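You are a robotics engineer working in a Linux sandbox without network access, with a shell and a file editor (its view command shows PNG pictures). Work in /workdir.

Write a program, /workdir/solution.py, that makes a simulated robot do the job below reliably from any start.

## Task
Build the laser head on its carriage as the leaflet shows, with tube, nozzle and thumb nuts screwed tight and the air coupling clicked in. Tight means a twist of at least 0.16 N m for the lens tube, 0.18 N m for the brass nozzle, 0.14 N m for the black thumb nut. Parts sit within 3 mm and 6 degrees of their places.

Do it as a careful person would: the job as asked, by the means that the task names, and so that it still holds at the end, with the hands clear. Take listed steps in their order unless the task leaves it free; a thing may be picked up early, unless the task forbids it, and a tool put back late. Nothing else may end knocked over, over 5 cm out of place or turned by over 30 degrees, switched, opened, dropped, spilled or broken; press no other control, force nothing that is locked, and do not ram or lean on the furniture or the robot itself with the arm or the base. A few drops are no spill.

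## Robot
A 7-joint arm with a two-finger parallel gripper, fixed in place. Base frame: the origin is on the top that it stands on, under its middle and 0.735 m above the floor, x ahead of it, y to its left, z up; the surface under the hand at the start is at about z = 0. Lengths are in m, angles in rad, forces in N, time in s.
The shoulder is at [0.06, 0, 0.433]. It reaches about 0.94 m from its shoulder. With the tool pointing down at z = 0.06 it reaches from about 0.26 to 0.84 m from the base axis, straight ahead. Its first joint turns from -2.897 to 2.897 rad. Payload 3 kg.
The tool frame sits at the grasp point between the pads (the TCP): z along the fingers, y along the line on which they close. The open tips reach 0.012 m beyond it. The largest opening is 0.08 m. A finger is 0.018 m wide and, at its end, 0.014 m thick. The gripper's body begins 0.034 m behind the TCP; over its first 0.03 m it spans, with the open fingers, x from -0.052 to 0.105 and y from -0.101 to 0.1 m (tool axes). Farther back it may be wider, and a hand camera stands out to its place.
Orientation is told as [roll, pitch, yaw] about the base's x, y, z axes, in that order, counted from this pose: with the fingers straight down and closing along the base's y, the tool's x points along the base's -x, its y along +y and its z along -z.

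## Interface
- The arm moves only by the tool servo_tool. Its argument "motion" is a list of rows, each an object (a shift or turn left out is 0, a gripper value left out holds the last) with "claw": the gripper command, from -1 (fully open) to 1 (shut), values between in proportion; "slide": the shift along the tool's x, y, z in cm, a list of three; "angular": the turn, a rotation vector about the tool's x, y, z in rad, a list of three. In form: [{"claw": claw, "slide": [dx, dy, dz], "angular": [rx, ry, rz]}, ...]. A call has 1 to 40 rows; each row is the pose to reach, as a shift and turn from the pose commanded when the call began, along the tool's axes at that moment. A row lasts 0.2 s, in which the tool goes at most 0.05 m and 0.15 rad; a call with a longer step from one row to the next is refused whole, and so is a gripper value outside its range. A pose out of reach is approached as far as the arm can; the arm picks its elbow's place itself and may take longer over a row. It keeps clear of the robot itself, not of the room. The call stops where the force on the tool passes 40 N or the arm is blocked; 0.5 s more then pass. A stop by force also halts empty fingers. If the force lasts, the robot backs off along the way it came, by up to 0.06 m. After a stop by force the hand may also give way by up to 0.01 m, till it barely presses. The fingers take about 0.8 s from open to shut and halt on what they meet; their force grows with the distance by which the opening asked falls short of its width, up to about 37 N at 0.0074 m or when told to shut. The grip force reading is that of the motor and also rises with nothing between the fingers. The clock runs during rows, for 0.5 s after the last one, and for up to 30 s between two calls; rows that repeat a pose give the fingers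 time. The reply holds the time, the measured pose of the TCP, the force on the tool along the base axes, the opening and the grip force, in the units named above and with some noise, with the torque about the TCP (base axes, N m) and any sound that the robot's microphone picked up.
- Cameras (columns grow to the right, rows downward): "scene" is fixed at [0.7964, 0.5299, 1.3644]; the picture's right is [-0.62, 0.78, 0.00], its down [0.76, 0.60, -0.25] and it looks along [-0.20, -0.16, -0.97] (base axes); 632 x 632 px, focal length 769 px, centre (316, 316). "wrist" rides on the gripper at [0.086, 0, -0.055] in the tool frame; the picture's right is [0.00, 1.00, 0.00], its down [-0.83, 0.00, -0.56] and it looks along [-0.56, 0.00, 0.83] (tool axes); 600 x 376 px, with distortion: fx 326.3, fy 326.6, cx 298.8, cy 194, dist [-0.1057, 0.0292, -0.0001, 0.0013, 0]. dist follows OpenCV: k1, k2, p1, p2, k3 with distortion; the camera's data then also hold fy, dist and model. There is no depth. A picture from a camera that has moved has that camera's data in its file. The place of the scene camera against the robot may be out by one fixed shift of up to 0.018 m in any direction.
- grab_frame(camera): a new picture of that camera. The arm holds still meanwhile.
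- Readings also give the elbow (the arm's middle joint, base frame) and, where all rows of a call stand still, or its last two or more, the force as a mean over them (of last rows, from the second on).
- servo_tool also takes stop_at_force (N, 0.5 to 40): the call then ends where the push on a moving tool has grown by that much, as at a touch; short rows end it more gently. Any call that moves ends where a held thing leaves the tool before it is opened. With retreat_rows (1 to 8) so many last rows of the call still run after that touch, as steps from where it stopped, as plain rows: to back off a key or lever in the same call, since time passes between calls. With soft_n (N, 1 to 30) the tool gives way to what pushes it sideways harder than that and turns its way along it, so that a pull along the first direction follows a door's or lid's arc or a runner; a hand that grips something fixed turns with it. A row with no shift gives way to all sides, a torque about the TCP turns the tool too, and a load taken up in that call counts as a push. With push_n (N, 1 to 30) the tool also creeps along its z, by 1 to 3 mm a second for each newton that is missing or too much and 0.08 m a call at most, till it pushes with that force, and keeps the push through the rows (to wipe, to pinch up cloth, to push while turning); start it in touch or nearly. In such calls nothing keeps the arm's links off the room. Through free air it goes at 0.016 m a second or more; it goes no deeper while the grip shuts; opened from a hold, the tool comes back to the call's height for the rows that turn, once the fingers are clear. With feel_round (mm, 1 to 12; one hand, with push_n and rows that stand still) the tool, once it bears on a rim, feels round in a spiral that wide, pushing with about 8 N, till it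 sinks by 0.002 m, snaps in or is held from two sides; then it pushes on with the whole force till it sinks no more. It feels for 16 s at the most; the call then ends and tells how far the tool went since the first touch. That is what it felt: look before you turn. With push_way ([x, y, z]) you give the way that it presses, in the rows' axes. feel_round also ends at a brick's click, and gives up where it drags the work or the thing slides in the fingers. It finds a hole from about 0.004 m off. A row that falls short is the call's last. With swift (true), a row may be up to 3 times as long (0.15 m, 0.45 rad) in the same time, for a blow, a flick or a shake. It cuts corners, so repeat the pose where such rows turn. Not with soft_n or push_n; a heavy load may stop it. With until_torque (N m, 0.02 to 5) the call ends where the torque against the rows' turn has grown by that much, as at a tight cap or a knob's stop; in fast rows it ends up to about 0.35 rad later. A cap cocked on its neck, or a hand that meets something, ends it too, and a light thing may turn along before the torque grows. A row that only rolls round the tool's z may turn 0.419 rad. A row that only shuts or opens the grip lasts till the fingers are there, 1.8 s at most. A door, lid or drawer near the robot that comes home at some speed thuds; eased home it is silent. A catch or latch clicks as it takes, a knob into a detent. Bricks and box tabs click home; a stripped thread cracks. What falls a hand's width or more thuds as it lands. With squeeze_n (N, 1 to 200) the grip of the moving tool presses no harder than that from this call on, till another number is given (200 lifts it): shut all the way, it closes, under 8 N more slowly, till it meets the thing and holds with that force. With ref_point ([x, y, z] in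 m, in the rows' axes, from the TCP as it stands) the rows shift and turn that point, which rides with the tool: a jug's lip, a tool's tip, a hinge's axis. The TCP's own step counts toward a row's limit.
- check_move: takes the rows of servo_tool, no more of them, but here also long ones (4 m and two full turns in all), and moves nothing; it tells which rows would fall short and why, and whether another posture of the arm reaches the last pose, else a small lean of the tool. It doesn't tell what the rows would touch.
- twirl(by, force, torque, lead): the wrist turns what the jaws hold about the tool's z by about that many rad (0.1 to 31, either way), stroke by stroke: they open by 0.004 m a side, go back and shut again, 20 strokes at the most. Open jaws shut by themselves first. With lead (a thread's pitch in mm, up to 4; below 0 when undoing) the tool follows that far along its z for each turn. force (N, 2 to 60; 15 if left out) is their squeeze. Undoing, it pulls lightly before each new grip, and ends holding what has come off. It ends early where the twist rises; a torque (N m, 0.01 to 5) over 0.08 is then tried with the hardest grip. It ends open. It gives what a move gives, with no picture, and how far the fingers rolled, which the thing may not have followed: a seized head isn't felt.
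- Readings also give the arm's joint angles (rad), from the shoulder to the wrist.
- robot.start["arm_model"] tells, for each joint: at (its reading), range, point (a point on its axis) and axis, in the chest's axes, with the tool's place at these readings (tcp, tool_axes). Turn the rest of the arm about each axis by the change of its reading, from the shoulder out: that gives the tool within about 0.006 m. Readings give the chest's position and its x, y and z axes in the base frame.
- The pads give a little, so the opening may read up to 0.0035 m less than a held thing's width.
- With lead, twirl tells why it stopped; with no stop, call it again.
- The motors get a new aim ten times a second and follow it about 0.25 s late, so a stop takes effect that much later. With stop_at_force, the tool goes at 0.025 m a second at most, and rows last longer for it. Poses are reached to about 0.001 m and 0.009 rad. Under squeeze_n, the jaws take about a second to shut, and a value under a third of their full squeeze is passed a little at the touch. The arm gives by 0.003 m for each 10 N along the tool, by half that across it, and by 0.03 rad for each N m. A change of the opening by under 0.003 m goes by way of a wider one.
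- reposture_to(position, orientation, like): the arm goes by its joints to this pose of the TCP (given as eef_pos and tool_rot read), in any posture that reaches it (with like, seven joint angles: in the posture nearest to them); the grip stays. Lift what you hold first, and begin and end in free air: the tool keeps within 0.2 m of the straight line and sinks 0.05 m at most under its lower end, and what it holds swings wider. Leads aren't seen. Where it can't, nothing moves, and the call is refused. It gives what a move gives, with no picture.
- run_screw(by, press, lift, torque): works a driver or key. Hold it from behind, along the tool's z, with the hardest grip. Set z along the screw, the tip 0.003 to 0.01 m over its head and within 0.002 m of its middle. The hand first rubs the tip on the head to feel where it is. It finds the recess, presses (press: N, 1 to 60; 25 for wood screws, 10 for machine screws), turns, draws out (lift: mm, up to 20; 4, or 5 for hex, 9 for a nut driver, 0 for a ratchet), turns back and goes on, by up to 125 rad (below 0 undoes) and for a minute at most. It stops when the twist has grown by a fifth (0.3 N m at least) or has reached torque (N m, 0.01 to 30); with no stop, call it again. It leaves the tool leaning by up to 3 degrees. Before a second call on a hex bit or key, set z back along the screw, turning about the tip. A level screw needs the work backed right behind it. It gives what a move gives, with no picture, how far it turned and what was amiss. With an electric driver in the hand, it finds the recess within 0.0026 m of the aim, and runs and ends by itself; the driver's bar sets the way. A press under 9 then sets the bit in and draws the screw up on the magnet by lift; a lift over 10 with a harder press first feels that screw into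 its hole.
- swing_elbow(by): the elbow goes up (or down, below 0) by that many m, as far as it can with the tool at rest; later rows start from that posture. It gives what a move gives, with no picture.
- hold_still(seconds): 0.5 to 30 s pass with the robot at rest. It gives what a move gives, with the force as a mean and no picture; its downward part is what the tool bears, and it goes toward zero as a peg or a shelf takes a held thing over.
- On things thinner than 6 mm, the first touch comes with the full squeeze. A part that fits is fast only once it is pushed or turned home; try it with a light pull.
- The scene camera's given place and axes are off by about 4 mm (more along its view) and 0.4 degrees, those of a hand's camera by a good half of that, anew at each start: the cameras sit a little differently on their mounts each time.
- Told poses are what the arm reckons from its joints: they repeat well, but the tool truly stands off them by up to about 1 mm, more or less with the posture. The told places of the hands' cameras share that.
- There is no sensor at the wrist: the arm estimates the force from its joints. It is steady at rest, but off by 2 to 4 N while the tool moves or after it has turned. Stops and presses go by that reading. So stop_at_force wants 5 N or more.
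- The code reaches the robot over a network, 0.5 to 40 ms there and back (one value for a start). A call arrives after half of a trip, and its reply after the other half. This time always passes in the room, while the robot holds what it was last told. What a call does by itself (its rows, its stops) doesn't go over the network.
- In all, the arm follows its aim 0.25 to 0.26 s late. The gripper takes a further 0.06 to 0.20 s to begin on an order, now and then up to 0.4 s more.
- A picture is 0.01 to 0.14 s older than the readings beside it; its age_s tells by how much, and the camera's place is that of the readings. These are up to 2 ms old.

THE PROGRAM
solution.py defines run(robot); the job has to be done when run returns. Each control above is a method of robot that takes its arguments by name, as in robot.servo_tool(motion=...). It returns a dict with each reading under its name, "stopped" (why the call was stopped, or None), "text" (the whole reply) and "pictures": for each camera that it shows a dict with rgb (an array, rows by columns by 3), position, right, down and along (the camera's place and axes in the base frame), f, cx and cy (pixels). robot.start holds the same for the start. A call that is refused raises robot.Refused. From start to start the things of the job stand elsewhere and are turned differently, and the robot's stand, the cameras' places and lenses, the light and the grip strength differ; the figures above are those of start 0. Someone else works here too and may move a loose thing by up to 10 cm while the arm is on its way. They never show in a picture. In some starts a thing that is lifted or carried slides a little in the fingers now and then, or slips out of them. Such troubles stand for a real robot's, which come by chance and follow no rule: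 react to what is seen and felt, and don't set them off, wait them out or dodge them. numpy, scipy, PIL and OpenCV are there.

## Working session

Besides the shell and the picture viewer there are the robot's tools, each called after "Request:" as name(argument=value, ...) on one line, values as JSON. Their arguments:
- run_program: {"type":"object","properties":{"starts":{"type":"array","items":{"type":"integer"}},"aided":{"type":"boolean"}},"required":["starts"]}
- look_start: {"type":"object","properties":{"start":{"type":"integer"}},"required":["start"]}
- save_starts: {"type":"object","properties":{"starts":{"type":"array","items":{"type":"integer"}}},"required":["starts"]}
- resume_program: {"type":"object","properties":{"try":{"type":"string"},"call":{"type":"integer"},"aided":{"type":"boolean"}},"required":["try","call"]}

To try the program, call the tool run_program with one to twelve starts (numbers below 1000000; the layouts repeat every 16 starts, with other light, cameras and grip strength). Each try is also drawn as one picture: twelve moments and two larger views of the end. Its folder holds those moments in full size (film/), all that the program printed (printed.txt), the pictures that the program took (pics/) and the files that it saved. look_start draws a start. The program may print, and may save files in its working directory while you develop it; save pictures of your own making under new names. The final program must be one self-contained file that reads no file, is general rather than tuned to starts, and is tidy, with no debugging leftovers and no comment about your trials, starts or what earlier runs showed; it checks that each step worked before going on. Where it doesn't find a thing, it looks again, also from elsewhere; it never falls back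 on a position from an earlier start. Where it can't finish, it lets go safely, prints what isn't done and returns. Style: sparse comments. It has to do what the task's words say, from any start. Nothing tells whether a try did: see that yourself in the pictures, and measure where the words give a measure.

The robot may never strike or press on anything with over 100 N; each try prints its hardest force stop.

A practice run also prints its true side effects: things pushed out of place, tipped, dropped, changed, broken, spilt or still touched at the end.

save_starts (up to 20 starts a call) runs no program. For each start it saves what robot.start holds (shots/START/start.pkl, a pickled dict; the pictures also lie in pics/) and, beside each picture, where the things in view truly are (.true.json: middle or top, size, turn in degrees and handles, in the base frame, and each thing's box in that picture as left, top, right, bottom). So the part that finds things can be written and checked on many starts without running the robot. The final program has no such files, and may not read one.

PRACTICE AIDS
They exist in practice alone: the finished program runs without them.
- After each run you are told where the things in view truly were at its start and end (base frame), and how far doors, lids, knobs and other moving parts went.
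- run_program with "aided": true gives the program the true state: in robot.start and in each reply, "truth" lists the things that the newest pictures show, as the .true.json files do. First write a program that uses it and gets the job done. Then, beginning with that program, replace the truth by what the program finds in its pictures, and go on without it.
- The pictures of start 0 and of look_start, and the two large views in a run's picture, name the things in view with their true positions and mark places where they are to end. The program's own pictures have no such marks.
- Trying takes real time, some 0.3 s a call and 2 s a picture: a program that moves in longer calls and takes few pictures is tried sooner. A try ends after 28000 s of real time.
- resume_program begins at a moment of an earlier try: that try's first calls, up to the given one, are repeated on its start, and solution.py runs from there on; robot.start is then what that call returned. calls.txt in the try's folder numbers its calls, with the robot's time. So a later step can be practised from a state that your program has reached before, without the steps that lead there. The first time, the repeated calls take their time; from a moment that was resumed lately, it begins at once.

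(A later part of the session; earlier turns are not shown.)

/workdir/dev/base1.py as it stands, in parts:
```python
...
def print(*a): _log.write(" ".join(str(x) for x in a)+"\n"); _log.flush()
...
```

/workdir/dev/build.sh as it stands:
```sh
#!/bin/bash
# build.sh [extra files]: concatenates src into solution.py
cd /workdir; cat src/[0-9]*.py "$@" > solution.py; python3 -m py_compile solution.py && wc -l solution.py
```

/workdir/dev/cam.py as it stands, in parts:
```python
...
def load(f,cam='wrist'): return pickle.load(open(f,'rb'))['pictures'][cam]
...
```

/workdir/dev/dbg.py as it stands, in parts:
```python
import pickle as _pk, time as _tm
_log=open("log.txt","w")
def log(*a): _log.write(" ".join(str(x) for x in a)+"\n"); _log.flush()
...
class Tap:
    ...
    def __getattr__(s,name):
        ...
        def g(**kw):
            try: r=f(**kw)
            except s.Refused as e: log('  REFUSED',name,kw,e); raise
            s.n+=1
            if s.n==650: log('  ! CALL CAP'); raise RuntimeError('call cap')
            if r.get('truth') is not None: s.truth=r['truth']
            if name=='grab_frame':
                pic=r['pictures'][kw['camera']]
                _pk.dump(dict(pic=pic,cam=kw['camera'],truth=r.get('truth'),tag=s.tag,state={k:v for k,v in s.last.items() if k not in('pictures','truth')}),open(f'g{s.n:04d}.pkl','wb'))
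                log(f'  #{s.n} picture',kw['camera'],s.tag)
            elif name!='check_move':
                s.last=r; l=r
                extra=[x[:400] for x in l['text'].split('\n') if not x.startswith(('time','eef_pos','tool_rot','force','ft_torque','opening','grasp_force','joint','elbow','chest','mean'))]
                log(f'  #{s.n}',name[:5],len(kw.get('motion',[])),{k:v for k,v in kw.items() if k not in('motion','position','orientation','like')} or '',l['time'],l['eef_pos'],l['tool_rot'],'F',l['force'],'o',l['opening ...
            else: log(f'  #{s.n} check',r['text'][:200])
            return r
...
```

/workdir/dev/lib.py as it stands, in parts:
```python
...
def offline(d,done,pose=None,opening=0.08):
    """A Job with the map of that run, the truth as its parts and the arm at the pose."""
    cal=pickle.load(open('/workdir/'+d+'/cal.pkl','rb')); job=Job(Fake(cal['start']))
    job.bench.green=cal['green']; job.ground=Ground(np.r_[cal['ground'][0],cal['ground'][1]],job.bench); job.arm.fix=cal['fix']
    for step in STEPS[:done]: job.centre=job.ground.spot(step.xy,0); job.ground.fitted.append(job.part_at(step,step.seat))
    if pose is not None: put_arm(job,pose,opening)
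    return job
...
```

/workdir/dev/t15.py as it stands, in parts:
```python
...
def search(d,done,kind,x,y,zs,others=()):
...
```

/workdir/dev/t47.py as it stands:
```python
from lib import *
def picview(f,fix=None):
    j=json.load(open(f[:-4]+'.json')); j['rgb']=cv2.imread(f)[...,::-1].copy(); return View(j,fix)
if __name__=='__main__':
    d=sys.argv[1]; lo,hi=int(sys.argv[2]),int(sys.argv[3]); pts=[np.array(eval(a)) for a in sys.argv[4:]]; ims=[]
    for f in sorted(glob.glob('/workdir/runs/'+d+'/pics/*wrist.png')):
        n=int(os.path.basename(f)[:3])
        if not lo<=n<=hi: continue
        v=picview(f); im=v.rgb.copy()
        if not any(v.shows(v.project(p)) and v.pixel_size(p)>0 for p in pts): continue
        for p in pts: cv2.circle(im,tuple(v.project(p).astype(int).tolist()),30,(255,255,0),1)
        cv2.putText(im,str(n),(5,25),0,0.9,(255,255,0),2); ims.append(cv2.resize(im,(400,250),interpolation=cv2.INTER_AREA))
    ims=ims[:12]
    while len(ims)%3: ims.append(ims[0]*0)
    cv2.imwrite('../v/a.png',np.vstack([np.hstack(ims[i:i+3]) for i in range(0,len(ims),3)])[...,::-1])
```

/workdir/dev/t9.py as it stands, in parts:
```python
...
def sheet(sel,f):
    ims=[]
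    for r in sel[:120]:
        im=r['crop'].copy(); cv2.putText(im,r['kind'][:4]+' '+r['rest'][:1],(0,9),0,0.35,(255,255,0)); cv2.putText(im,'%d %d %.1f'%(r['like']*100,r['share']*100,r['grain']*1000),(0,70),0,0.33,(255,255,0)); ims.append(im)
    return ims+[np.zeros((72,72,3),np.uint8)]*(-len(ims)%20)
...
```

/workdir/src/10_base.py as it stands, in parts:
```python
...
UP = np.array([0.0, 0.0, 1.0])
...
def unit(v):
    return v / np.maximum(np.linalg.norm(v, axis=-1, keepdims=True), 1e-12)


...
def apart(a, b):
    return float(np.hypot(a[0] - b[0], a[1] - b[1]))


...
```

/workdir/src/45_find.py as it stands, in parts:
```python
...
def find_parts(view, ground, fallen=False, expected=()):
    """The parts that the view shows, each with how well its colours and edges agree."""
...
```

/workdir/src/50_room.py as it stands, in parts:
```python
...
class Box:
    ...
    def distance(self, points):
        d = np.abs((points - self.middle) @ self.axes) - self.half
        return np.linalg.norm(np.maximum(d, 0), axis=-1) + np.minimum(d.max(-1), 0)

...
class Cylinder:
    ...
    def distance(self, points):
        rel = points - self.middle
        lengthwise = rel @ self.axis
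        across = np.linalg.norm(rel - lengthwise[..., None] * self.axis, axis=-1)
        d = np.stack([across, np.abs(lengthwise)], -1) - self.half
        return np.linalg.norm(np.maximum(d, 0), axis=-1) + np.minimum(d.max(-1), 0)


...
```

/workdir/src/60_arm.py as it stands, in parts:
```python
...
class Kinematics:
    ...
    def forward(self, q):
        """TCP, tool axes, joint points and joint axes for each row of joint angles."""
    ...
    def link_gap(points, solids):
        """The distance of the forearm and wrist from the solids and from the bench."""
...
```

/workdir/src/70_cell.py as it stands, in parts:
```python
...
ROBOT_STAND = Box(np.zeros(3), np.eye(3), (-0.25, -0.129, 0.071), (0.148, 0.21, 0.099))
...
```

View /workdir/v/b.png

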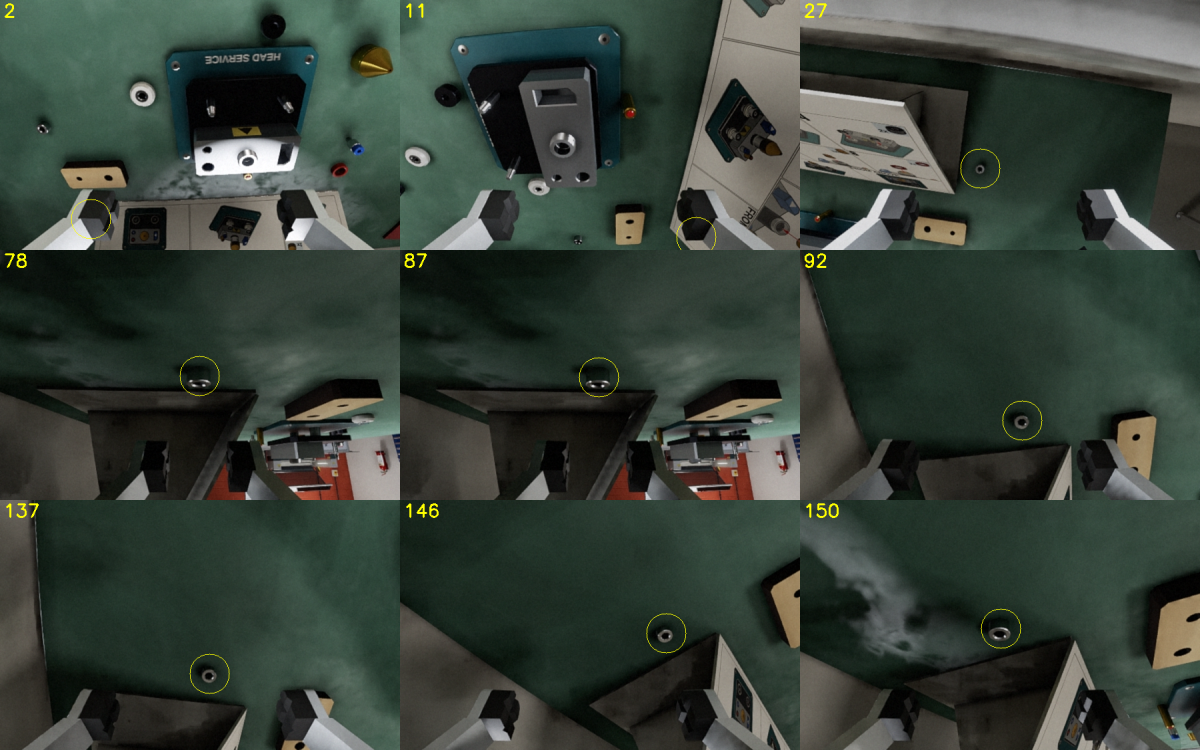

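View /workdir/v/a.png

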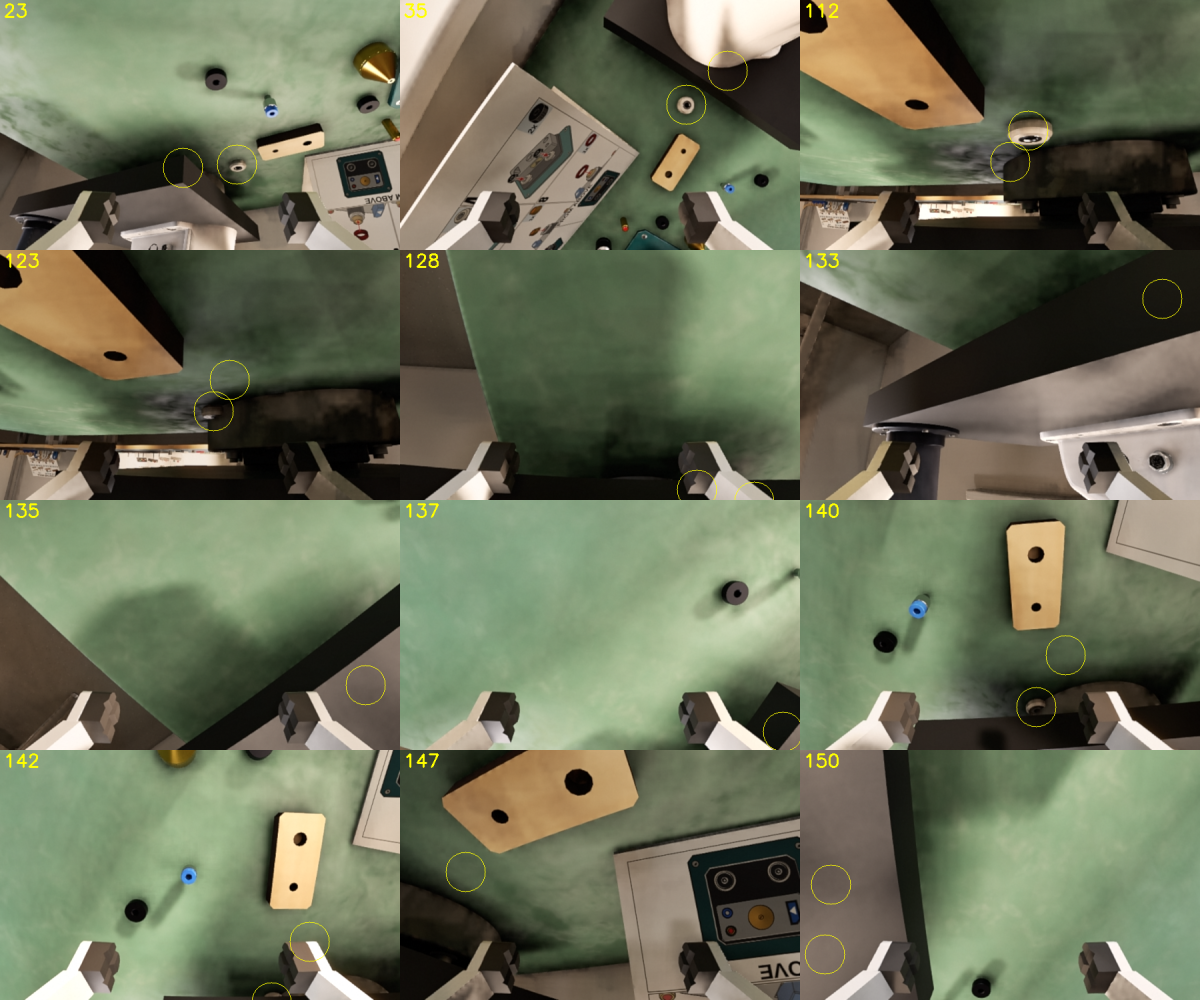

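```bash
cd /workdir; sed -i 's/s.n==650/s.n==CAP/; s/^_log=open/CAP=135\n_log=open/' dev/dbg.py; dev/build.sh dev/dbg.py dev/main.py; sed -n 76,100p runs/038_start1004/calls.txt | tr '\n' '|'
```

```text
2093 solution.py
76 144.4 s grab_frame|77 145.9 s servo_tool|78 149.9 s servo_tool|79 150.8 s servo_tool|80 152.3 s servo_tool|81 153.4 s servo_tool|82 154.1 s servo_tool|83 156.2 s servo_tool|84 157.8 s servo_tool|85 159.3 s servo_tool|86 168.8 s servo_tool|87 170.1 s servo_tool|88 173.9 s reposture_to|89 175.2 s servo_tool|90 175.2 s grab_frame|91 179.3 s servo_tool|92 181.8 s servo_tool|93 183.1 s servo_tool|94 184.4 s servo_tool|95 185.7 s servo_tool|96 194.1 s servo_tool|97 195.1 s reposture_to|98 195.8 s servo_tool|99 195.8 s grab_frame|100 205.1 s servo_tool|
```

Request:
run_program(starts=[1001,1004], aided=true)

```text
start 1001: the program ran to its end; ended at 275 s after 136 calls; force stops 0; side effects: none; picture: runs/039_start1001/film.png
truly, at the start (base frame, m): blue mirror slide middle [0.49, 0.593, 0.018], turned -31.0 degrees; red dot pointer middle [0.454, 0.241, 0.017], turned -132.0 degrees; mounted lens middle [0.599, 0.526, 0.008], turned -92.0 degrees; red seal ring middle [0.585, 0.33, 0.004], turned -11.0 degrees; steel spacer middle [0.2, 0.101, 0.005], turned -36.0 degrees; white guide wheel middle [0.278, 0.234, 0.006], turned -121.0 degrees; steel spacer middle [0.345, -0.06, 0.005], turned 142.0 degrees; white guide wheel middle [0.212, 0.388, 0.006], turned -57.0 degrees; air coupling middle [0.54, 0.37, 0.015], turned -45.0 degrees; lens tube middle [0.359, 0.472, 0.018], turned 125.0 degrees; brass nozzle middle [0.444, 0.442, 0.021], turned 9.0 degrees; black thumb nut middle [0.115, 0.396, 0.007], turned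 -115.0 degrees; black thumb nut middle [0.333, 0.387, 0.007], turned -147.0 degrees
truly, at the end (base frame, m): blue mirror slide middle [0.49, 0.593, 0.018], turned -31.0 degrees; red dot pointer middle [0.454, 0.241, 0.017], turned -132.0 degrees; mounted lens middle [0.599, 0.526, 0.008], turned -92.0 degrees; red seal ring middle [0.585, 0.33, 0.004], turned -11.0 degrees; steel spacer middle [0.387, 0.345, 0.039], turned -22.0 degrees; white guide wheel middle [0.278, 0.234, 0.006], turned -121.0 degrees; steel spacer middle [0.334, 0.292, 0.039], turned -71.0 degrees; white guide wheel middle [0.212, 0.388, 0.006], turned -57.0 degrees; air coupling middle [0.54, 0.37, 0.015], turned -45.0 degrees; lens tube middle [0.359, 0.472, 0.018], turned 125.0 degrees; brass nozzle middle [0.444, 0.442, 0.021], turned 9.0 degrees; black thumb nut middle [0.115, 0.396, 0.007], turned -115.0 degrees; black thumb nut middle [0.333, 0.387, 0.007], turned -147.0 degrees; drilled block middle [0.297, 0.071, 0.008], turned -135.0 degrees; leaflet middle [0.552, 0.088, 0.133], turned -135.0 degrees
Stopped: call cap. Not fitted: left wheel, right wheel, left thumb nut, right thumb nut, air coupling, pointer, mirror slide, lens tube, lens, seal ring, nozzle.

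start 1004: the program ran to its end; ended at 269 s after 136 calls; force stops 0; side effects: none; picture: runs/039_start1004/film.png
truly, at the start (base frame, m): blue mirror slide middle [0.677, 0.273, 0.018], turned -9.0 degrees; red dot pointer middle [0.401, 0.072, 0.017], turned 113.0 degrees; mounted lens middle [0.592, 0.161, 0.008], turned -19.0 degrees; red seal ring middle [0.721, 0.131, 0.004], turned -68.0 degrees; steel spacer middle [0.576, 0.243, 0.005], turned -168.0 degrees; white guide wheel middle [0.164, 0.054, 0.006], turned 85.0 degrees; steel spacer middle [0.563, 0.29, 0.005], turned 179.0 degrees; white guide wheel middle [0.398, 0.291, 0.006], turned 72.0 degrees; air coupling middle [0.249, 0.195, 0.015], turned 87.0 degrees; lens tube middle [0.462, 0.066, 0.018], turned 100.0 degrees; brass nozzle middle [0.364, 0.206, 0.021], turned 102.0 degrees; black thumb nut middle [0.204, 0.253, 0.007], turned -6.0 degrees; black thumb nut middle [0.366, 0.133, 0.007], turned -17.0 degrees; drilled block middle [0.26, 0.09, 0.008], turned 180.0 degrees; leaflet middle [0.477, -0.091, 0.133], turned 174.0 degrees
truly, at the end (base frame, m): blue mirror slide middle [0.677, 0.273, 0.018], turned -9.0 degrees; red dot pointer middle [0.401, 0.072, 0.017], turned 113.0 degrees; mounted lens middle [0.592, 0.161, 0.008], turned -19.0 degrees; red seal ring middle [0.721, 0.131, 0.004], turned -68.0 degrees; white guide wheel middle [0.442, 0.22, 0.05], turned 40.0 degrees; white guide wheel middle [0.518, 0.22, 0.05], turned 56.0 degrees; air coupling middle [0.249, 0.195, 0.015], turned 87.0 degrees; lens tube middle [0.462, 0.066, 0.018], turned 100.0 degrees; brass nozzle middle [0.364, 0.206, 0.021], turned 102.0 degrees; black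 thumb nut middle [0.204, 0.253, 0.007], turned -6.0 degrees; black thumb nut middle [0.366, 0.133, 0.007], turned -17.0 degrees; drilled block middle [0.26, 0.09, 0.008], turned 180.0 degrees; leaflet middle [0.478, -0.092, 0.133], turned 174.0 degrees
Stopped: call cap. Not fitted: right wheel, left thumb nut, right thumb nut, air coupling, pointer, mirror slide, lens tube, lens, seal ring, nozzle.
```

```bash
cd /workdir; awk '/^STEP right spacer/{f=1} /^STEP left wheel/{f=0} f' runs/039_start1001/log.txt | cut -c1-190 | head -60; echo; awk '/^STEP right wheel/{f=1} f' runs/039_start1004/log.txt | cut -c1-190 | head -42
```

```text
STEP right spacer call 114
  grip spacer [0.1929 0.3138 0.0137] upright tw 149 tilt 0.00 open 0.028 then 0.00
  #115 servo 1  233.4 [0.3863, 0.345, 0.0955] [0.0, 0.002, -2.878] F [-0.1, 0.9, -2.3] o 0.0283 0.0 q [0.5, 0.0, 2.4, -0.0, 0.2, -2.6] ['stops so far: 1']
  #116 repos 0  234.7 [0.1927, 0.3137, 0.0686] [-0.002, 0.002, -2.51] F [1.4, -0.5, -1.6] o 0.0283 0.0 q [0.5, 0.0, 2.8, 0.0, -0.2, -2.6] ['stops so far: 1']
  #117 picture wrist right spacer
  saw wheel(0.211 0.386 t1.23 v1.50) wheel(0.278 0.233 t1.34 v1.50) nut(0.115 0.394 t1.27 v1.50) spacer(0.191 0.312 t1.17 v1.12)
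  #118 servo 4  237.1 [0.192, 0.3119, 0.0536] [-0.002, 0.0, -2.513] F [-0.7, -1.0, -1.6] o 0.0283 0.1 q [0.6, 0.0, 2.8, 0.0, -0.2, -2.6] ['stops so far: 1']
  #119 servo 10 {'stop_at_force': 8} 239.6 [0.1915, 0.312, 0.0139] [-0.002, 0.0, -2.513] F [0.2, 1.3, 1.6] o 0.0283 0.0 q [0.7, 0.0, 2.7, 0.0, -0.3, -2.6] ['stops so far: 1']
  #120 servo 1 {'squeeze_n': 30} 241.0 [0.1915, 0.3121, 0.0139] [-0.002, 0.0, -2.513] F [0.9, 1.2, 1.2] o 0.0151 27.8 q [0.7, 0.0, 2.7, 0.0, -0.3, -2.6] ['stops so far: 1']
TOOK spacer [0.1914 0.3121 0.005 ] [-0.1243 -0.      8.9001] open 0.0151 [('spacer', [0.387, 0.345, 0.039], 0, -22.0), ('spacer', [0.192, 0.312, 0.005], 0, -50.0)]
  #121 servo 4  242.9 [0.1912, 0.3111, 0.0634] [-0.002, 0.002, -2.513] F [-0.2, 0.0, 0.1] o 0.0151 23.2 q [0.5, 0.0, 2.8, 0.0, -0.2, -2.6] ['stops so far: 1']
  #122 repos 0  244.2 [0.3339, 0.2904, 0.0961] [0.0, -0.002, -2.875] F [0.1, 0.1, 0.2] o 0.0151 23.7 q [0.4, -0.0, 2.6, 0.1, 0.1, -2.6] ['stops so far: 1']
  #123 picture wrist right spacer
HOLD spacer [ 0.6  0.8 -0. ] 0.46 true [(array([1.1, 0.7, 0.2]), 0)]
  #124 servo 5 {'stop_at_force': 5} 245.8 [0.3329, 0.2906, 0.085] [0.0, -0.002, -2.873] F [1.9, 0.8, 1.1] o 0.0151 24.0 q [0.5, 0.0, 2.6, 0.1, 0.0, -2.6] ['stops so far: 1']
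  #125 servo 23 {'stop_at_force': 5.0} 250.9 [0.3325, 0.2912, 0.048] [0.0, -0.002, -2.873] F [0.3, -0.4, -2.0] o 0.0151 23.8 q [0.6, 0.0, 2.6, 0.0, -0.1, -2.6] ['stops so far: 1', "stopped i
IN right spacer [  0.   -0.2 -34.1] 0.034
  #126 servo 1  251.8 [0.3325, 0.2913, 0.0479] [0.0, -0.002, -2.881] F [-0.8, -1.7, -1.9] o 0.0233 0.1 q [0.6, 0.0, 2.6, 0.0, -0.1, -2.6] ['stops so far: 1']
FAST right spacer True
  #127 servo 5  253.3 [0.3322, 0.291, 0.092] [0.0, -0.002, -2.881] F [-2.4, 0.6, -1.1] o 0.0233 0.1 q [0.5, 0.0, 2.6, 0.0, 0.0, -2.6] ['stops so far: 1']
  #128 servo 1  254.5 [0.3323, 0.291, 0.0919] [0.0, -0.002, -2.881] F [-1.8, 1.2, 0.0] o 0.011 0.0 q [0.5, 0.0, 2.6, 0.0, 0.0, -2.6] ['stops so far: 1']
  #129 servo 1  255.2 [0.3323, 0.291, 0.0919] [0.0, -0.002, -2.881] F [-1.9, 0.7, -0.3] o 0.011 0.1 q [0.5, 0.0, 2.6, 0.0, 0.0, -2.6] ['stops so far: 1']
  #130 servo 10 {'stop_at_force': 5} 257.7 [0.3323, 0.291, 0.061] [0.0, -0.002, -2.881] F [-1.4, -2.0, -1.2] o 0.011 0.0 q [0.6, 0.0, 2.6, 0.0, -0.0, -2.6] ['stops so far: 1']
  #131 servo 7 {'stop_at_force': 5.0} 259.4 [0.3332, 0.2905, 0.0559] [0.0, -0.002, -2.881] F [2.0, 1.3, -0.4] o 0.011 0.1 q [0.6, 0.0, 2.6, 0.0, -0.0, -2.6] ['stops so far: 1', "stopped in r
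  #132 servo 5  261.0 [0.332, 0.2913, 0.0959] [-0.002, 0.007, -2.883] F [3.3, 2.4, -0.6] o 0.011 0.1 q [0.4, -0.0, 2.7, -0.0, 0.0, -2.6] ['stops so far: 1']
FOOT right spacer -0.1

STEP right wheel call 104
  grip wheel [0.1731 0.0727 0.0177] upright tw 129 tilt -0.62 open 0.080 then -0.62
  #105 servo 5  197.0 [0.5177, 0.2189, 0.1619] [0.0, 0.0, 1.395] F [0.2, 0.0, 0.5] o 0.0139 0.1 q [0.4, -0.0, 2.4, 0.0, 0.4, -1.0] 
  #106 servo 1  198.3 [0.5177, 0.2189, 0.1619] [0.0, 0.0, 1.395] F [-0.1, -0.7, -0.2] o 0.08 0.3 q [0.4, -0.0, 2.4, 0.0, 0.4, -1.0] 
  #107 repos 0  202.2 [0.2037, 0.0624, 0.0805] [-0.005, -0.618, 2.828] F [0.0, 1.7, 1.9] o 0.08 0.0 q [0.4, 0.0, 2.9, 0.8, 0.5, -3.4] 
  #108 servo 1  202.9 [0.203, 0.0631, 0.0626] [-0.003, -0.621, 2.826] F [0.3, 0.2, 2.1] o 0.08 0.0 q [0.5, 0.1, 2.9, 0.9, 0.4, -3.4] 
  #109 picture wrist right wheel
  saw wheel(0.165 0.053 t1.20 v1.28) tube/inverted(0.011 0.544 t0.61 v0.06) wheel(-0.051 0.166 t0.98 v0.43) wheel(-0.086 0.198 t0.51 v-0.04) wheel(0.094 0.107 t0.57 v0.02) spacer(0.125 0.114
  #110 servo 4  209.4 [0.1956, 0.0663, 0.0499] [-0.003, -0.62, 2.825] F [-0.5, 0.9, 1.4] o 0.08 0.1 q [0.6, 0.1, 2.9, 0.9, 0.4, -3.5] 
  #111 servo 10 {'stop_at_force': 8} 211.9 [0.1734, 0.0738, 0.0178] [-0.004, -0.616, 2.829] F [-0.2, 0.2, 1.8] o 0.08 0.1 q [0.8, 0.3, 2.8, 0.9, 0.2, -3.5] 
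  #112 servo 1 {'squeeze_n': 30} 213.2 [0.1739, 0.0733, 0.0178] [0.003, -0.618, 2.828] F [-1.6, -0.8, 0.8] o 0.0281 31.4 q [0.8, 0.3, 2.8, 0.9, 0.2, -3.5] 
TOOK wheel [0.1654 0.0531 0.0057] [ 5.4786  0.     10.9555] open 0.0281 [('wheel', [0.17, 0.074, 0.006], 0, 87.0), ('wheel', [0.518, 0.22, 0.05], 0, 56.0)]
PUT wheel -0.62
  #113 servo 5  215.7 [0.2077, 0.0622, 0.0682] [-0.002, -0.621, 2.827] F [1.2, 0.1, 0.4] o 0.0281 30.7 q [0.5, 0.1, 2.9, 0.7, 0.4, -3.3] 
  #114 repos 0  217.5 [0.3009, 0.2757, 0.103] [0.0, -0.613, -2.412] F [0.1, -0.3, -0.9] o 0.0281 31.0 q [0.5, 0.1, 2.3, 0.0, 0.9, -3.1] 
  #115 servo 5  219.2 [0.3017, 0.2752, 0.0325] [0.002, -0.621, -2.414] F [-0.2, -0.7, -1.3] o 0.0281 31.3 q [0.7, 0.1, 2.3, 0.0, 0.8, -3.1] 
  #116 servo 10 {'stop_at_force': 5.0} 222.1 [0.3014, 0.2758, 0.0178] [0.002, -0.621, -2.414] F [-0.3, 1.2, -0.9] o 0.0281 30.9 q [0.8, 0.0, 2.2, 0.0, 0.8, -3.1] ["stopped in row 10: the for
  #117 servo 1  223.0 [0.3015, 0.2758, 0.0177] [0.002, -0.621, -2.414] F [-0.4, 0.9, -0.8] o 0.042 0.0 q [0.8, 0.0, 2.2, 0.0, 0.8, -3.1] 
  #118 servo 4  224.3 [0.3246, 0.2967, 0.0626] [0.002, -0.621, -2.414] F [1.3, 0.1, 0.2] o 0.042 0.1 q [0.7, 0.1, 2.2, 0.0, 0.9, -3.1] 
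  grip wheel [0.3    0.2745 0.0137] upright tw 179 tilt 0.00 open 0.042 then 0.00
  #119 servo 4  227.3 [0.3252, 0.2963, 0.0999] [0.002, -0.621, -2.414] F [0.1, 1.5, 1.8] o 0.042 0.0 q [0.6, 0.1, 2.2, 0.0, 1.0, -3.1] 
  #120 repos 0  229.5 [0.2998, 0.2746, 0.069] [0.002, -0.002, -2.307] F [0.9, -0.5, 0.4] o 0.042 0.0 q [0.5, -0.0, 2.7, -0.1, -0.1, -3.0] 
  #121 picture wrist right wheel
  saw nozzle(0.365 0.205 t1.17 v1.50) wheel(0.299 0.273 t1.13 v1.08) coupling(0.250 0.195 t1.18 v1.50) nut(0.367 0.133 t1.01 v1.50)
  #122 servo 4  239.8 [0.2995, 0.2729, 0.0532] [0.002, -0.004, -2.307] F [1.5, -0.5, 2.0] o 0.042 0.1 q [0.6, -0.0, 2.7, -0.1, -0.1, -3.0] 
  #123 servo 11 {'stop_at_force': 8} 242.5 [0.2993, 0.273, 0.0143] [0.002, -0.004, -2.307] F [-1.4, -1.3, -0.4] o 0.042 0.0 q [0.7, -0.0, 2.6, -0.1, -0.2, -3.0] 
  #124 servo 1 {'squeeze_n': 30} 243.7 [0.2993, 0.273, 0.0143] [0.002, -0.004, -2.307] F [-1.3, -1.2, -1.2] o 0.0287 31.1 q [0.7, -0.0, 2.6, -0.1, -0.2, -3.0] 
TOOK wheel [0.2993 0.2728 0.0058] [-0.1515  0.      8.5509] open 0.0287 [('wheel', [0.299, 0.273, 0.006], 0, 147.0), ('wheel', [0.518, 0.22, 0.05], 0, 56.0)]
  #125 servo 4  245.1 [0.2989, 0.2728, 0.0642] [0.002, -0.004, -2.307] F [-0.6, 1.6, -1.6] o 0.0287 31.2 q [0.5, -0.0, 2.7, -0.2, -0.1, -3.0] 
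  #126 repos 0  247.8 [0.4438, 0.219, 0.0962] [-0.002, 0.003, 2.096] F [-0.5, 1.3, -1.7] o 0.0287 30.8 q [0.5, -0.0, 2.5, 0.0, 0.1, -1.6] 
  #127 picture wrist right wheel
HOLD wheel [ 0.6 -0.5  0. ] 0.77 true [(array([ 0.2, -0.2, -0.4]), 0)]
  #128 servo 5 {'stop_at_force': 5} 249.3 [0.4424, 0.2198, 0.0849] [-0.002, 0.003, 2.098] F [-2.3, -1.4, 0.5] o 0.0287 30.9 q [0.5, -0.0, 2.5, 0.0, 0.1, -1.6] 
  #129 servo 18 {'stop_at_force': 5.0} 253.4 [0.4423, 0.2199, 0.058] [-0.002, 0.003, 2.098] F [1.4, 1.0, 0.3] o 0.0287 31.1 q [0.6, -0.0, 2.5, 0.0, 0.1, -1.6] ["stopped in row 18: the force 
IN right wheel [ -0.2  -0.2 -43.7] 0.044
  #130 servo 1  254.3 [0.4423, 0.2199, 0.0579] [-0.002, 0.004, 2.089] F [0.6, -0.1, 0.7] o 0.0368 0.0 q [0.6, -0.0, 2.5, 0.0, 0.1, -1.6] 
FAST right wheel True
  #131 servo 5  255.8 [0.443, 0.2193, 0.0931] [0.0, -0.005, 2.089] F [1.7, 0.4, -0.9] o 0.0368 0.2 q [0.5, 0.0, 2.5, 0.0, 0.1, -1.6] 
  #132 servo 1  256.9 [0.443, 0.2193, 0.0931] [0.0, -0.005, 2.089] F [2.1, 0.0, -0.5] o 0.0136 0.1 q [0.5, 0.0, 2.5, 0.0, 0.1, -1.6] 
  #133 servo 1  257.6 [0.443, 0.2193, 0.0931] [0.0, -0.005, 2.089] F [1.9, -0.2, -0.1] o 0.0136 0.2 q [0.5, 0.0, 2.5, 0.0, 0.1, -1.6] 
  #134 servo 8 {'stop_at_force': 5} 259.7 [0.4431, 0.2196, 0.0727] [0.0, -0.005, 2.089] F [0.2, 0.5, 2.0] o 0.0136 0.1 q [0.6, 0.0, 2.5, 0.0, 0.1, -1.6] 
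  ! CALL CAP
```

```bash
cd /workdir; python - <<'E'
import json,glob,numpy as np
for f in ['038_start1004/pics/112_wrist','038_start1004/pics/123_wrist','038_start1001/pics/078_wrist','038_start1001/pics/087_wrist']:
    j=json.load(open('runs/'+f+'.json')); print(f,j['position'],j['along'],j['right'])
E
grep -h leaflet shots/2[0-7]*/pics/*scene.true.json | head -0; python - <<'E'
import glob,json
for n in (217,233,249,265,204,220,236):
    for f in glob.glob('/workdir/shots/%d/pics/*scene.true.json'%n):
        j=json.load(open(f)); j=j if isinstance(j,list) else j.get('things',j)
        print(n,[(t['centre'],t['yaw'],t['size']) for t in j if t['name']=='leaflet'])
E
```

```text
038_start1004/pics/112_wrist [0.3026, 0.0376, 0.058] [-0.9016, 0.2406, -0.3595] [-0.2595, -0.9657, 0.0042]
038_start1004/pics/123_wrist [0.3015, 0.0339, 0.0574] [-0.8949, 0.2708, -0.3546] [-0.2901, -0.957, 0.0014]
038_start1001/pics/078_wrist [0.2553, -0.1604, 0.0566] [0.6275, 0.6981, -0.3448] [-0.7433, 0.669, 0.0017]
038_start1001/pics/087_wrist [0.2544, -0.1605, 0.0561] [0.6271, 0.6984, -0.3452] [-0.7433, 0.6689, 0.0031]
217 [([0.552, 0.088, 0.133], -135.0, [0.42, 0.193, 0.265])]
233 []
249 []
265 [([0.552, 0.087, 0.133], -135.0, [0.42, 0.193, 0.265])]
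204 [([0.477, -0.091, 0.133], 174.0, [0.42, 0.193, 0.265])]
220 []
236 []
```

```bash
cd /workdir; awk '/^MAP/{f=1} /^STEP right spacer/{f=0} f' runs/039_start1001/log.txt | sed -E 's/ q \[[^]]*\]//' | cut -c1-210 | head -100
```

```text
MAP [0.384  0.2932 0.    ] 225.0854655796951 [ 0.0005 -0.0008 -0.0015  0.0007 -0.0042  0.0005] True nozzle(0.443 0.441 t1.18 v1.50) nut(0.333 0.386 t0.96 v1.50) coupling(0.541 0.370 t1.02 v1.50) tube(0.359 0.47
STEP left spacer call 58
  grip spacer [ 0.3444 -0.0606  0.0172] upright tw 72 tilt -0.62 open 0.028 then -0.62
  #59 servo 1  118.8 [0.1773, -0.2367, 0.2193] [-0.004, 0.299, 1.788] F [0.5, 2.2, -2.8] o 0.0281 0.1 
  #60 repos 0  121.8 [0.1398, -0.2574, 0.0982] [0.001, -0.18, 2.178] F [3.1, 0.5, -3.2] o 0.0281 0.0 
  #61 repos 0  125.4 [0.3152, -0.1118, 0.1001] [0.0, -0.616, 1.051] F [-0.1, -0.1, -3.4] o 0.0281 0.1 
  #62 servo 4  126.7 [0.3283, -0.0879, 0.0622] [0.0, -0.616, 1.052] F [3.6, -0.2, -3.9] o 0.0281 0.0 
  #63 picture wrist left spacer
  saw tube(0.324 0.247 t0.53 v-0.02) wheel(0.208 0.403 t0.88 v0.33) wheel(0.472 -0.078 t0.60 v0.05) wheel(0.280 0.253 t0.64 v0.09) coupling(0.203 0.639 t0.52 v-0.03) spacer(0.199 0.100 t0.78 v1.50) spacer(0.129
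  #64 servo 4  131.1 [0.3305, -0.0844, 0.056] [0.002, -0.616, 1.051] F [2.8, -1.5, -1.7] o 0.0281 0.0 ['the forearm leant on something, up to 30 N', 'stops so far: 1', 'stopped in row 4: the arm was blocked; th
  #65 servo 1  131.8 [0.3306, -0.0844, 0.0561] [0.0, -0.616, 1.051] F [2.5, -0.8, -1.4] o 0.0281 0.0 ['stops so far: 1']
  #66 servo 1  132.6 [0.3279, -0.0892, 0.0621] [0.0, -0.616, 1.052] F [2.5, 2.5, -4.7] o 0.0281 0.0 ['stops so far: 1']
  grip spacer [ 0.3438 -0.0614  0.0172] upright tw 36 tilt -0.62 open 0.028 then -0.62
  #67 servo 1  133.8 [0.3279, -0.0891, 0.0646] [0.0, -0.616, 1.051] F [3.0, 0.9, -2.7] o 0.0281 0.1 ['stops so far: 1']
  #68 repos 0  135.5 [0.3126, -0.0753, 0.0653] [-0.002, -0.621, 0.417] F [0.3, -0.5, -0.8] o 0.0281 0.0 ['stops so far: 1']
  #69 servo 1  136.3 [0.3146, -0.0743, 0.0618] [0.0, -0.621, 0.419] F [0.9, -0.2, -2.4] o 0.0281 0.1 ['stops so far: 1']
  #70 picture wrist left spacer
  saw pointer(0.517 0.336 t1.02 v0.47) pointer(0.453 0.240 t0.97 v0.72) pointer(0.486 0.289 t0.81 v0.26) wheel(0.784 0.506 t0.55 v0.00) spacer(0.423 0.240 t0.82 v0.27) ring(0.596 0.346 t0.53 v-0.02) spacer(0.48
  #71 servo 4  140.5 [0.3223, -0.0705, 0.05] [-0.002, -0.621, 0.419] F [-0.7, -1.8, -0.3] o 0.0281 0.0 ['stops so far: 1']
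  #72 servo 11 {'stop_at_force': 8} 143.2 [0.3434, -0.0607, 0.0171] [-0.002, -0.621, 0.419] F [1.8, 2.0, -2.5] o 0.0281 0.0 ['stops so far: 1']
  #73 servo 1 {'squeeze_n': 30} 144.6 [0.3434, -0.0608, 0.0171] [-0.002, -0.621, 0.419] F [1.3, 2.8, -2.8] o 0.0149 26.3 ['stops so far: 1']
TOOK spacer [ 0.3434 -0.061   0.005 ] [ 7.1286 -0.      9.778 ] open 0.0149 [('spacer', [0.2, 0.101, 0.005], 0, -36.0), ('spacer', [0.345, -0.061, 0.005], 0, 142.0)]
PUT spacer -0.62
  #74 servo 6  149.2 [0.3429, -0.061, 0.1274] [-0.002, -0.619, 0.419] F [1.6, 0.8, -2.4] o 0.0149 26.8 ['stops so far: 1']
  #75 repos 0  150.5 [0.3263, -0.0078, 0.1377] [-0.005, -0.559, 0.719] F [-0.7, 2.3, -2.6] o 0.0149 26.7 ['stops so far: 1']
  #76 repos 0  152.1 [0.3006, -0.0182, 0.1578] [0.002, -0.429, 1.14] F [1.3, 3.8, -4.4] o 0.0149 27.1 ['stops so far: 1']
  #77 repos 0  153.6 [0.3151, 0.1162, 0.1578] [0.0, -0.405, 1.667] F [3.9, 1.1, -4.1] o 0.0146 25.8 ['stops so far: 1']
  #78 repos 0  155.0 [0.3328, 0.1743, 0.1256] [-0.001, -0.559, 1.497] F [2.8, 1.7, -3.3] o 0.0146 26.0 ['stops so far: 1']
  #79 repos 0  156.2 [0.2803, 0.2273, 0.1063] [0.002, -0.461, 2.105] F [3.5, 1.5, -4.4] o 0.0146 25.8 ['stops so far: 1']
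  #80 repos 0  157.8 [0.1796, 0.2954, 0.1171] [-0.002, -0.571, 3.044] F [3.1, 2.0, -3.0] o 0.0146 25.8 ['stops so far: 1']
  #81 repos 0  159.2 [0.1931, 0.3136, 0.1274] [0.0, -0.622, -2.726] F [2.4, 3.5, -5.1] o 0.0146 26.3 ['stops so far: 1']
  #82 servo 6  160.9 [0.1934, 0.3144, 0.0323] [0.0, -0.622, -2.726] F [4.8, 3.5, -4.6] o 0.0146 25.4 ['stops so far: 1']
  #83 servo 10 {'stop_at_force': 5.0} 163.7 [0.1928, 0.3138, 0.0179] [0.0, -0.622, -2.726] F [0.2, 0.7, 1.5] o 0.0146 25.9 ['stops so far: 1', "stopped in row 10: the force on the tool changed by as much as was
  #84 servo 1  164.6 [0.1927, 0.3138, 0.0178] [0.0, -0.622, -2.726] F [0.3, 0.7, 1.3] o 0.0288 0.0 ['stops so far: 1']
  #85 servo 4  165.9 [0.2225, 0.3274, 0.0626] [0.0, -0.622, -2.726] F [-2.1, 0.8, -0.7] o 0.0288 0.1 ['stops so far: 1']
  grip spacer [0.199  0.101  0.0159] upright tw 144 tilt -0.35 open 0.028 then -0.35
  #86 servo 5  169.5 [0.2221, 0.3272, 0.1253] [0.0, -0.622, -2.726] F [-0.9, -0.3, 0.6] o 0.0288 0.0 ['stops so far: 1']
  #87 repos 0  171.3 [0.2181, 0.1003, 0.068] [-0.005, -0.352, -3.141] F [-0.7, 1.1, 2.2] o 0.0288 0.0 ['stops so far: 1']
  #88 picture wrist left spacer
  saw pointer/lying(0.272 0.048 t0.69 v0.14) wheel/lying(0.036 0.100 t0.62 v0.07) spacer(0.199 0.100 t0.86 v1.50) spacer/lying(-0.212 0.319 t0.72 v0.17) spacer(0.019 -0.115 t0.58 v0.03) spacer/lying(0.084 0.084
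  #89 servo 4  182.1 [0.2131, 0.1002, 0.0536] [-0.002, -0.351, -3.138] F [-1.3, -1.8, 0.2] o 0.0288 0.1 ['stops so far: 1']
  #90 servo 11 {'stop_at_force': 8} 184.8 [0.1996, 0.1003, 0.0163] [-0.002, -0.351, -3.138] F [-0.1, 2.5, 0.3] o 0.0288 0.1 ['stops so far: 1']
  #91 servo 1 {'squeeze_n': 30} 185.9 [0.1995, 0.1003, 0.0164] [-0.002, -0.351, -3.138] F [0.6, 0.4, -0.1] o 0.0149 28.4 ['stops so far: 1']
TOOK spacer [0.1992 0.1    0.005 ] [ 3.6742  0.     10.7943] open 0.0149 [('spacer', [0.2, 0.1, 0.005], 0, -36.0), ('spacer', [0.191, 0.313, 0.005], 0, -51.0)]
PUT spacer -0.35
  #92 servo 4  189.2 [0.2175, 0.1007, 0.0667] [-0.002, -0.351, -3.138] F [0.3, 1.7, -1.3] o 0.0149 28.3 ['stops so far: 1']
  #93 repos 0  192.1 [0.023, 0.3566, 0.0819] [0.0, -0.349, -2.095] F [-0.9, -0.4, 1.9] o 0.0149 28.4 ['stops so far: 1']
  #94 servo 4  193.5 [0.0232, 0.3557, 0.031] [0.0, -0.349, -2.095] F [0.3, 1.2, 0.7] o 0.0149 28.1 ['stops so far: 1']
  #95 servo 10 {'stop_at_force': 5.0} 196.0 [0.0234, 0.3565, 0.0162] [0.0, -0.349, -2.095] F [-2.0, -0.7, 0.5] o 0.0149 28.3 ['stops so far: 1']
  #96 servo 1  196.9 [0.0234, 0.3564, 0.0161] [0.0, -0.349, -2.095] F [-2.0, -1.5, -0.1] o 0.0288 0.1 ['stops so far: 1']
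  #97 servo 4  198.3 [0.0328, 0.3717, 0.0673] [0.0, -0.347, -2.094] F [-1.5, 2.3, -2.1] o 0.0288 0.1 ['stops so far: 1']
  grip spacer [0.0233 0.3563 0.0137] upright tw 144 tilt 0.00 open 0.028 then 0.00
  #98 repos 0  201.2 [0.023, 0.356, 0.0684] [0.0, 0.002, -2.096] F [0.1, -0.4, -0.4] o 0.0288 0.0 ['stops so far: 1']
  #99 picture wrist left spacer
  saw nut(0.115 0.395 t0.84 v1.50) spacer(0.025 0.354 t1.16 v1.11)
  #100 servo 4  206.2 [0.0251, 0.3539, 0.0538] [0.0, 0.0, -2.096] F [-1.7, 1.3, 0.4] o 0.0288 0.1 ['stops so far: 1']
  #101 servo 10 {'stop_at_force': 8} 208.8 [0.025, 0.3537, 0.0135] [0.0, 0.0, -2.096] F [0.9, -1.9, 0.3] o 0.0288 0.1 ['stops so far: 1']
  #102 servo 1 {'squeeze_n': 30} 209.9 [0.0249, 0.3537, 0.0135] [0.0, 0.0, -2.096] F [0.4, -2.1, 0.5] o 0.0149 28.1 ['stops so far: 1']
TOOK spacer [0.0249 0.3539 0.005 ] [ 0.1689 -0.      8.5   ] open 0.0149 [('spacer', [0.026, 0.355, 0.005], 0, 23.0), ('spacer', [0.191, 0.313, 0.005], 0, -51.0)]
  #103 servo 4  211.9 [0.0248, 0.3539, 0.0634] [-0.002, 0.003, -2.094] F [0.7, 0.6, -1.3] o 0.0151 24.0 ['stops so far: 1']
  #104 repos 0  214.0 [0.3868, 0.3437, 0.0959] [0.002, -0.006, -2.878] F [0.2, 0.8, -2.9] o 0.0151 24.5 ['stops so far: 1']
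  #105 picture wrist left spacer
HOLD spacer [0.7 0.6 0. ] 0.51 true [(array([1.1, 0. , 0.4]), 0)]
  #106 servo 5 {'stop_at_force': 5} 215.6 [0.3857, 0.3447, 0.0844] [0.002, -0.006, -2.878] F [1.0, -0.4, 1.9] o 0.0151 24.1 ['stops so far: 1']
  #107 servo 23 {'stop_at_force': 5.0} 220.6 [0.3858, 0.3447, 0.0474] [0.0, 0.004, -2.878] F [-0.1, 0.7, -0.1] o 0.0151 24.3 ['stops so far: 1', "stopped in row 22: the force on the tool changed by as much as w
IN left spacer [  0.3  -0.3 -33.9] 0.034
  #108 servo 1  221.6 [0.3857, 0.3447, 0.0473] [0.0, 0.004, -2.878] F [0.7, 0.1, -0.2] o 0.023 0.1 ['stops so far: 1']
FAST left spacer True
  #109 servo 5  223.1 [0.386, 0.3442, 0.0917] [0.002, -0.005, -2.878] F [0.1, -0.9, 0.3] o 0.023 0.0 ['stops so far: 1']
  #110 servo 1  224.2 [0.386, 0.3442, 0.0916] [0.002, -0.005, -2.878] F [-2.2, -1.5, 1.5] o 0.0115 0.0 ['stops so far: 1']
  #111 servo 1  224.9 [0.3869, 0.3444, 0.0915] [0.002, -0.007, -2.878] F [-2.4, -0.9, -1.1] o 0.0115 0.1 ['stops so far: 1']
  #112 servo 10 {'stop_at_force': 5} 227.5 [0.387, 0.3445, 0.0617] [0.002, -0.005, -2.878] F [2.1, 1.4, 2.1] o 0.0115 0.1 ['stops so far: 1']
  #113 servo 7 {'stop_at_force': 5.0} 229.4 [0.3869, 0.3447, 0.056] [0.002, -0.007, -2.878] F [0.6, 0.0, -1.2] o 0.0115 0.0 ['stops so far: 1', "stopped in row 7: the force on the tool changed by as much as was
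  #114 servo 5  230.9 [0.3862, 0.345, 0.0957] [0.0, 0.002, -2.878] F [-0.6, 0.9, -1.9] o 0.0115 0.0 ['stops so far: 1']
FOOT left spacer 0.0
```

```bash
cd /workdir/dev; cat > t48.py <<'E'
from lib import *
from t47 import picview
for d,c,kind,ns in (('1001',(0.345,-0.06,0.005),'spacer',(27,78,87,92,137,146,150)),('1004',(0.164,0.054,0.00575),'wheel',(23,35,112))):
    job=offline('runs/039_start'+d,0); c=np.array(c); exp=[]
    for n in ns:
        v=picview('/workdir/runs/038_start%s/pics/%03d_wrist.png'%(d,n),job.arm.fix)
        ps=[p for p in find_parts(v,job.ground,False,exp) if apart(p.middle,c)<0.03]
        w=unit((c-v.eye)*(1,1,0)); s=np.cross(UP,w)
        print(d,n,'elev %.0f'%np.degrees(np.arcsin(unit(v.eye-c)[2])),[(p.kind,'t%.2f along %.1f side %.1f'%(p.trust,(p.middle-c)@w*1000,(p.middle-c)@s*1000)) for p in ps])
        exp=exp or ps[:1]
job=offline('runs/039_start1001',0); g=job.ground
import re
for line in open('/workdir/runs/039_start1001/log.txt'):
    if line.startswith(('  #62 ','  #64 ','  #61 ','  #60 ')): print(re.search(r'q \[[^]]*\]',line).group(0))
st=pickle.load(open('/workdir/runs/039_start1001/g0063.pkl','rb'))['state']; q=np.array([st['joint angles']]); print(q,st['elbow'])
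tcp,ax,pts,axes=job.arm.kin.forward(q)
for k,p in enumerate(pts[0]): print(k,p,((p-g.origin)@g.frame).round(3),'stand',ROBOT_STAND.distance(p).round(3),'sheet',g.sheet.distance(p).round(3))
print(job.arm.kin.link_gap(pts,g.tall))
E
python t48.py; grep -h "leant" ../runs/0[23]*/log.txt | sed -E 's/.*(the [a-z ]* leant[^]]*)\].*/\1/' | cut -c1-60 | sort | uniq -c; grep -l leant ../runs/0[23]*/log.txt
```

```text
1001 27 elev 76 [('spacer', 't0.88 along -0.2 side 1.1')]
1001 78 elev 21 [('spacer', 't0.54 along 26.8 side -0.2'), ('spacer', 't0.79 along -1.4 side 0.1')]
1001 87 elev 20 [('spacer', 't0.52 along 11.1 side -0.6')]
1001 92 elev 61 [('spacer', 't0.91 along -1.0 side 0.3')]
1001 137 elev 61 [('spacer', 't0.84 along -0.9 side 0.6')]
1001 146 elev 51 [('spacer', 't0.84 along -1.2 side -0.0')]
1001 150 elev 38 [('spacer', 't0.90 along -1.3 side -0.3')]
1004 23 elev 28 [('wheel', 't0.67 along 0.6 side 0.9')]
1004 35 elev 68 [('wheel', 't1.02 along -1.8 side 0.2')]
1004 112 elev 20 [('wheel', 't1.15 along -1.7 side 0.8')]
q [0.3, -0.0, 2.9, -0.7, 0.1, -2.9]
q [0.3, 0.0, 2.8, 1.5, 0.6, -3.1]
q [0.5, 0.1, 2.7, 1.7, 0.6, -3.2]
q [0.5, 0.1, 2.7, 1.7, 0.6, -3.3]
[[-0.597  0.508  0.096  2.693  1.665  0.572 -3.246]] [0.251, -0.12, 0.6688]
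0 [0.0599 0.     0.4329] [ 0.436 -0.023  0.433] stand 0.334 sheet 0.419
1 [0.0599 0.     0.4329] [ 0.436 -0.023  0.433] stand 0.334 sheet 0.419
2 [ 0.1871 -0.0864  0.709 ] [0.408 0.129 0.709] stand 0.611 sheet 0.504
3 [ 0.2509 -0.1201  0.669 ] [0.387 0.198 0.669] stand 0.579 sheet 0.44
4 [ 0.3123 -0.134   0.2814] [0.353 0.251 0.281] stand 0.246 sheet 0.127
5 [ 0.3123 -0.134   0.2814] [0.353 0.251 0.281] stand 0.246 sheet 0.127
6 [ 0.2994 -0.1377  0.1435] [0.365 0.244 0.144] stand 0.158 sheet 0.125
[0.0292]
      1 the forearm leant on something, up to 20 N', 'stops so far: 
      1 the forearm leant on something, up to 30 N', 'stops so far: 
      2 the forearm leant on something, up to 7 N', 'stops so far: 1
      1 the wrist leant on something, up to 9 N', 'stops so far: 6, 
../runs/021_start25/log.txt
../runs/025_start54/log.txt
../runs/039_start1001/log.txt
```

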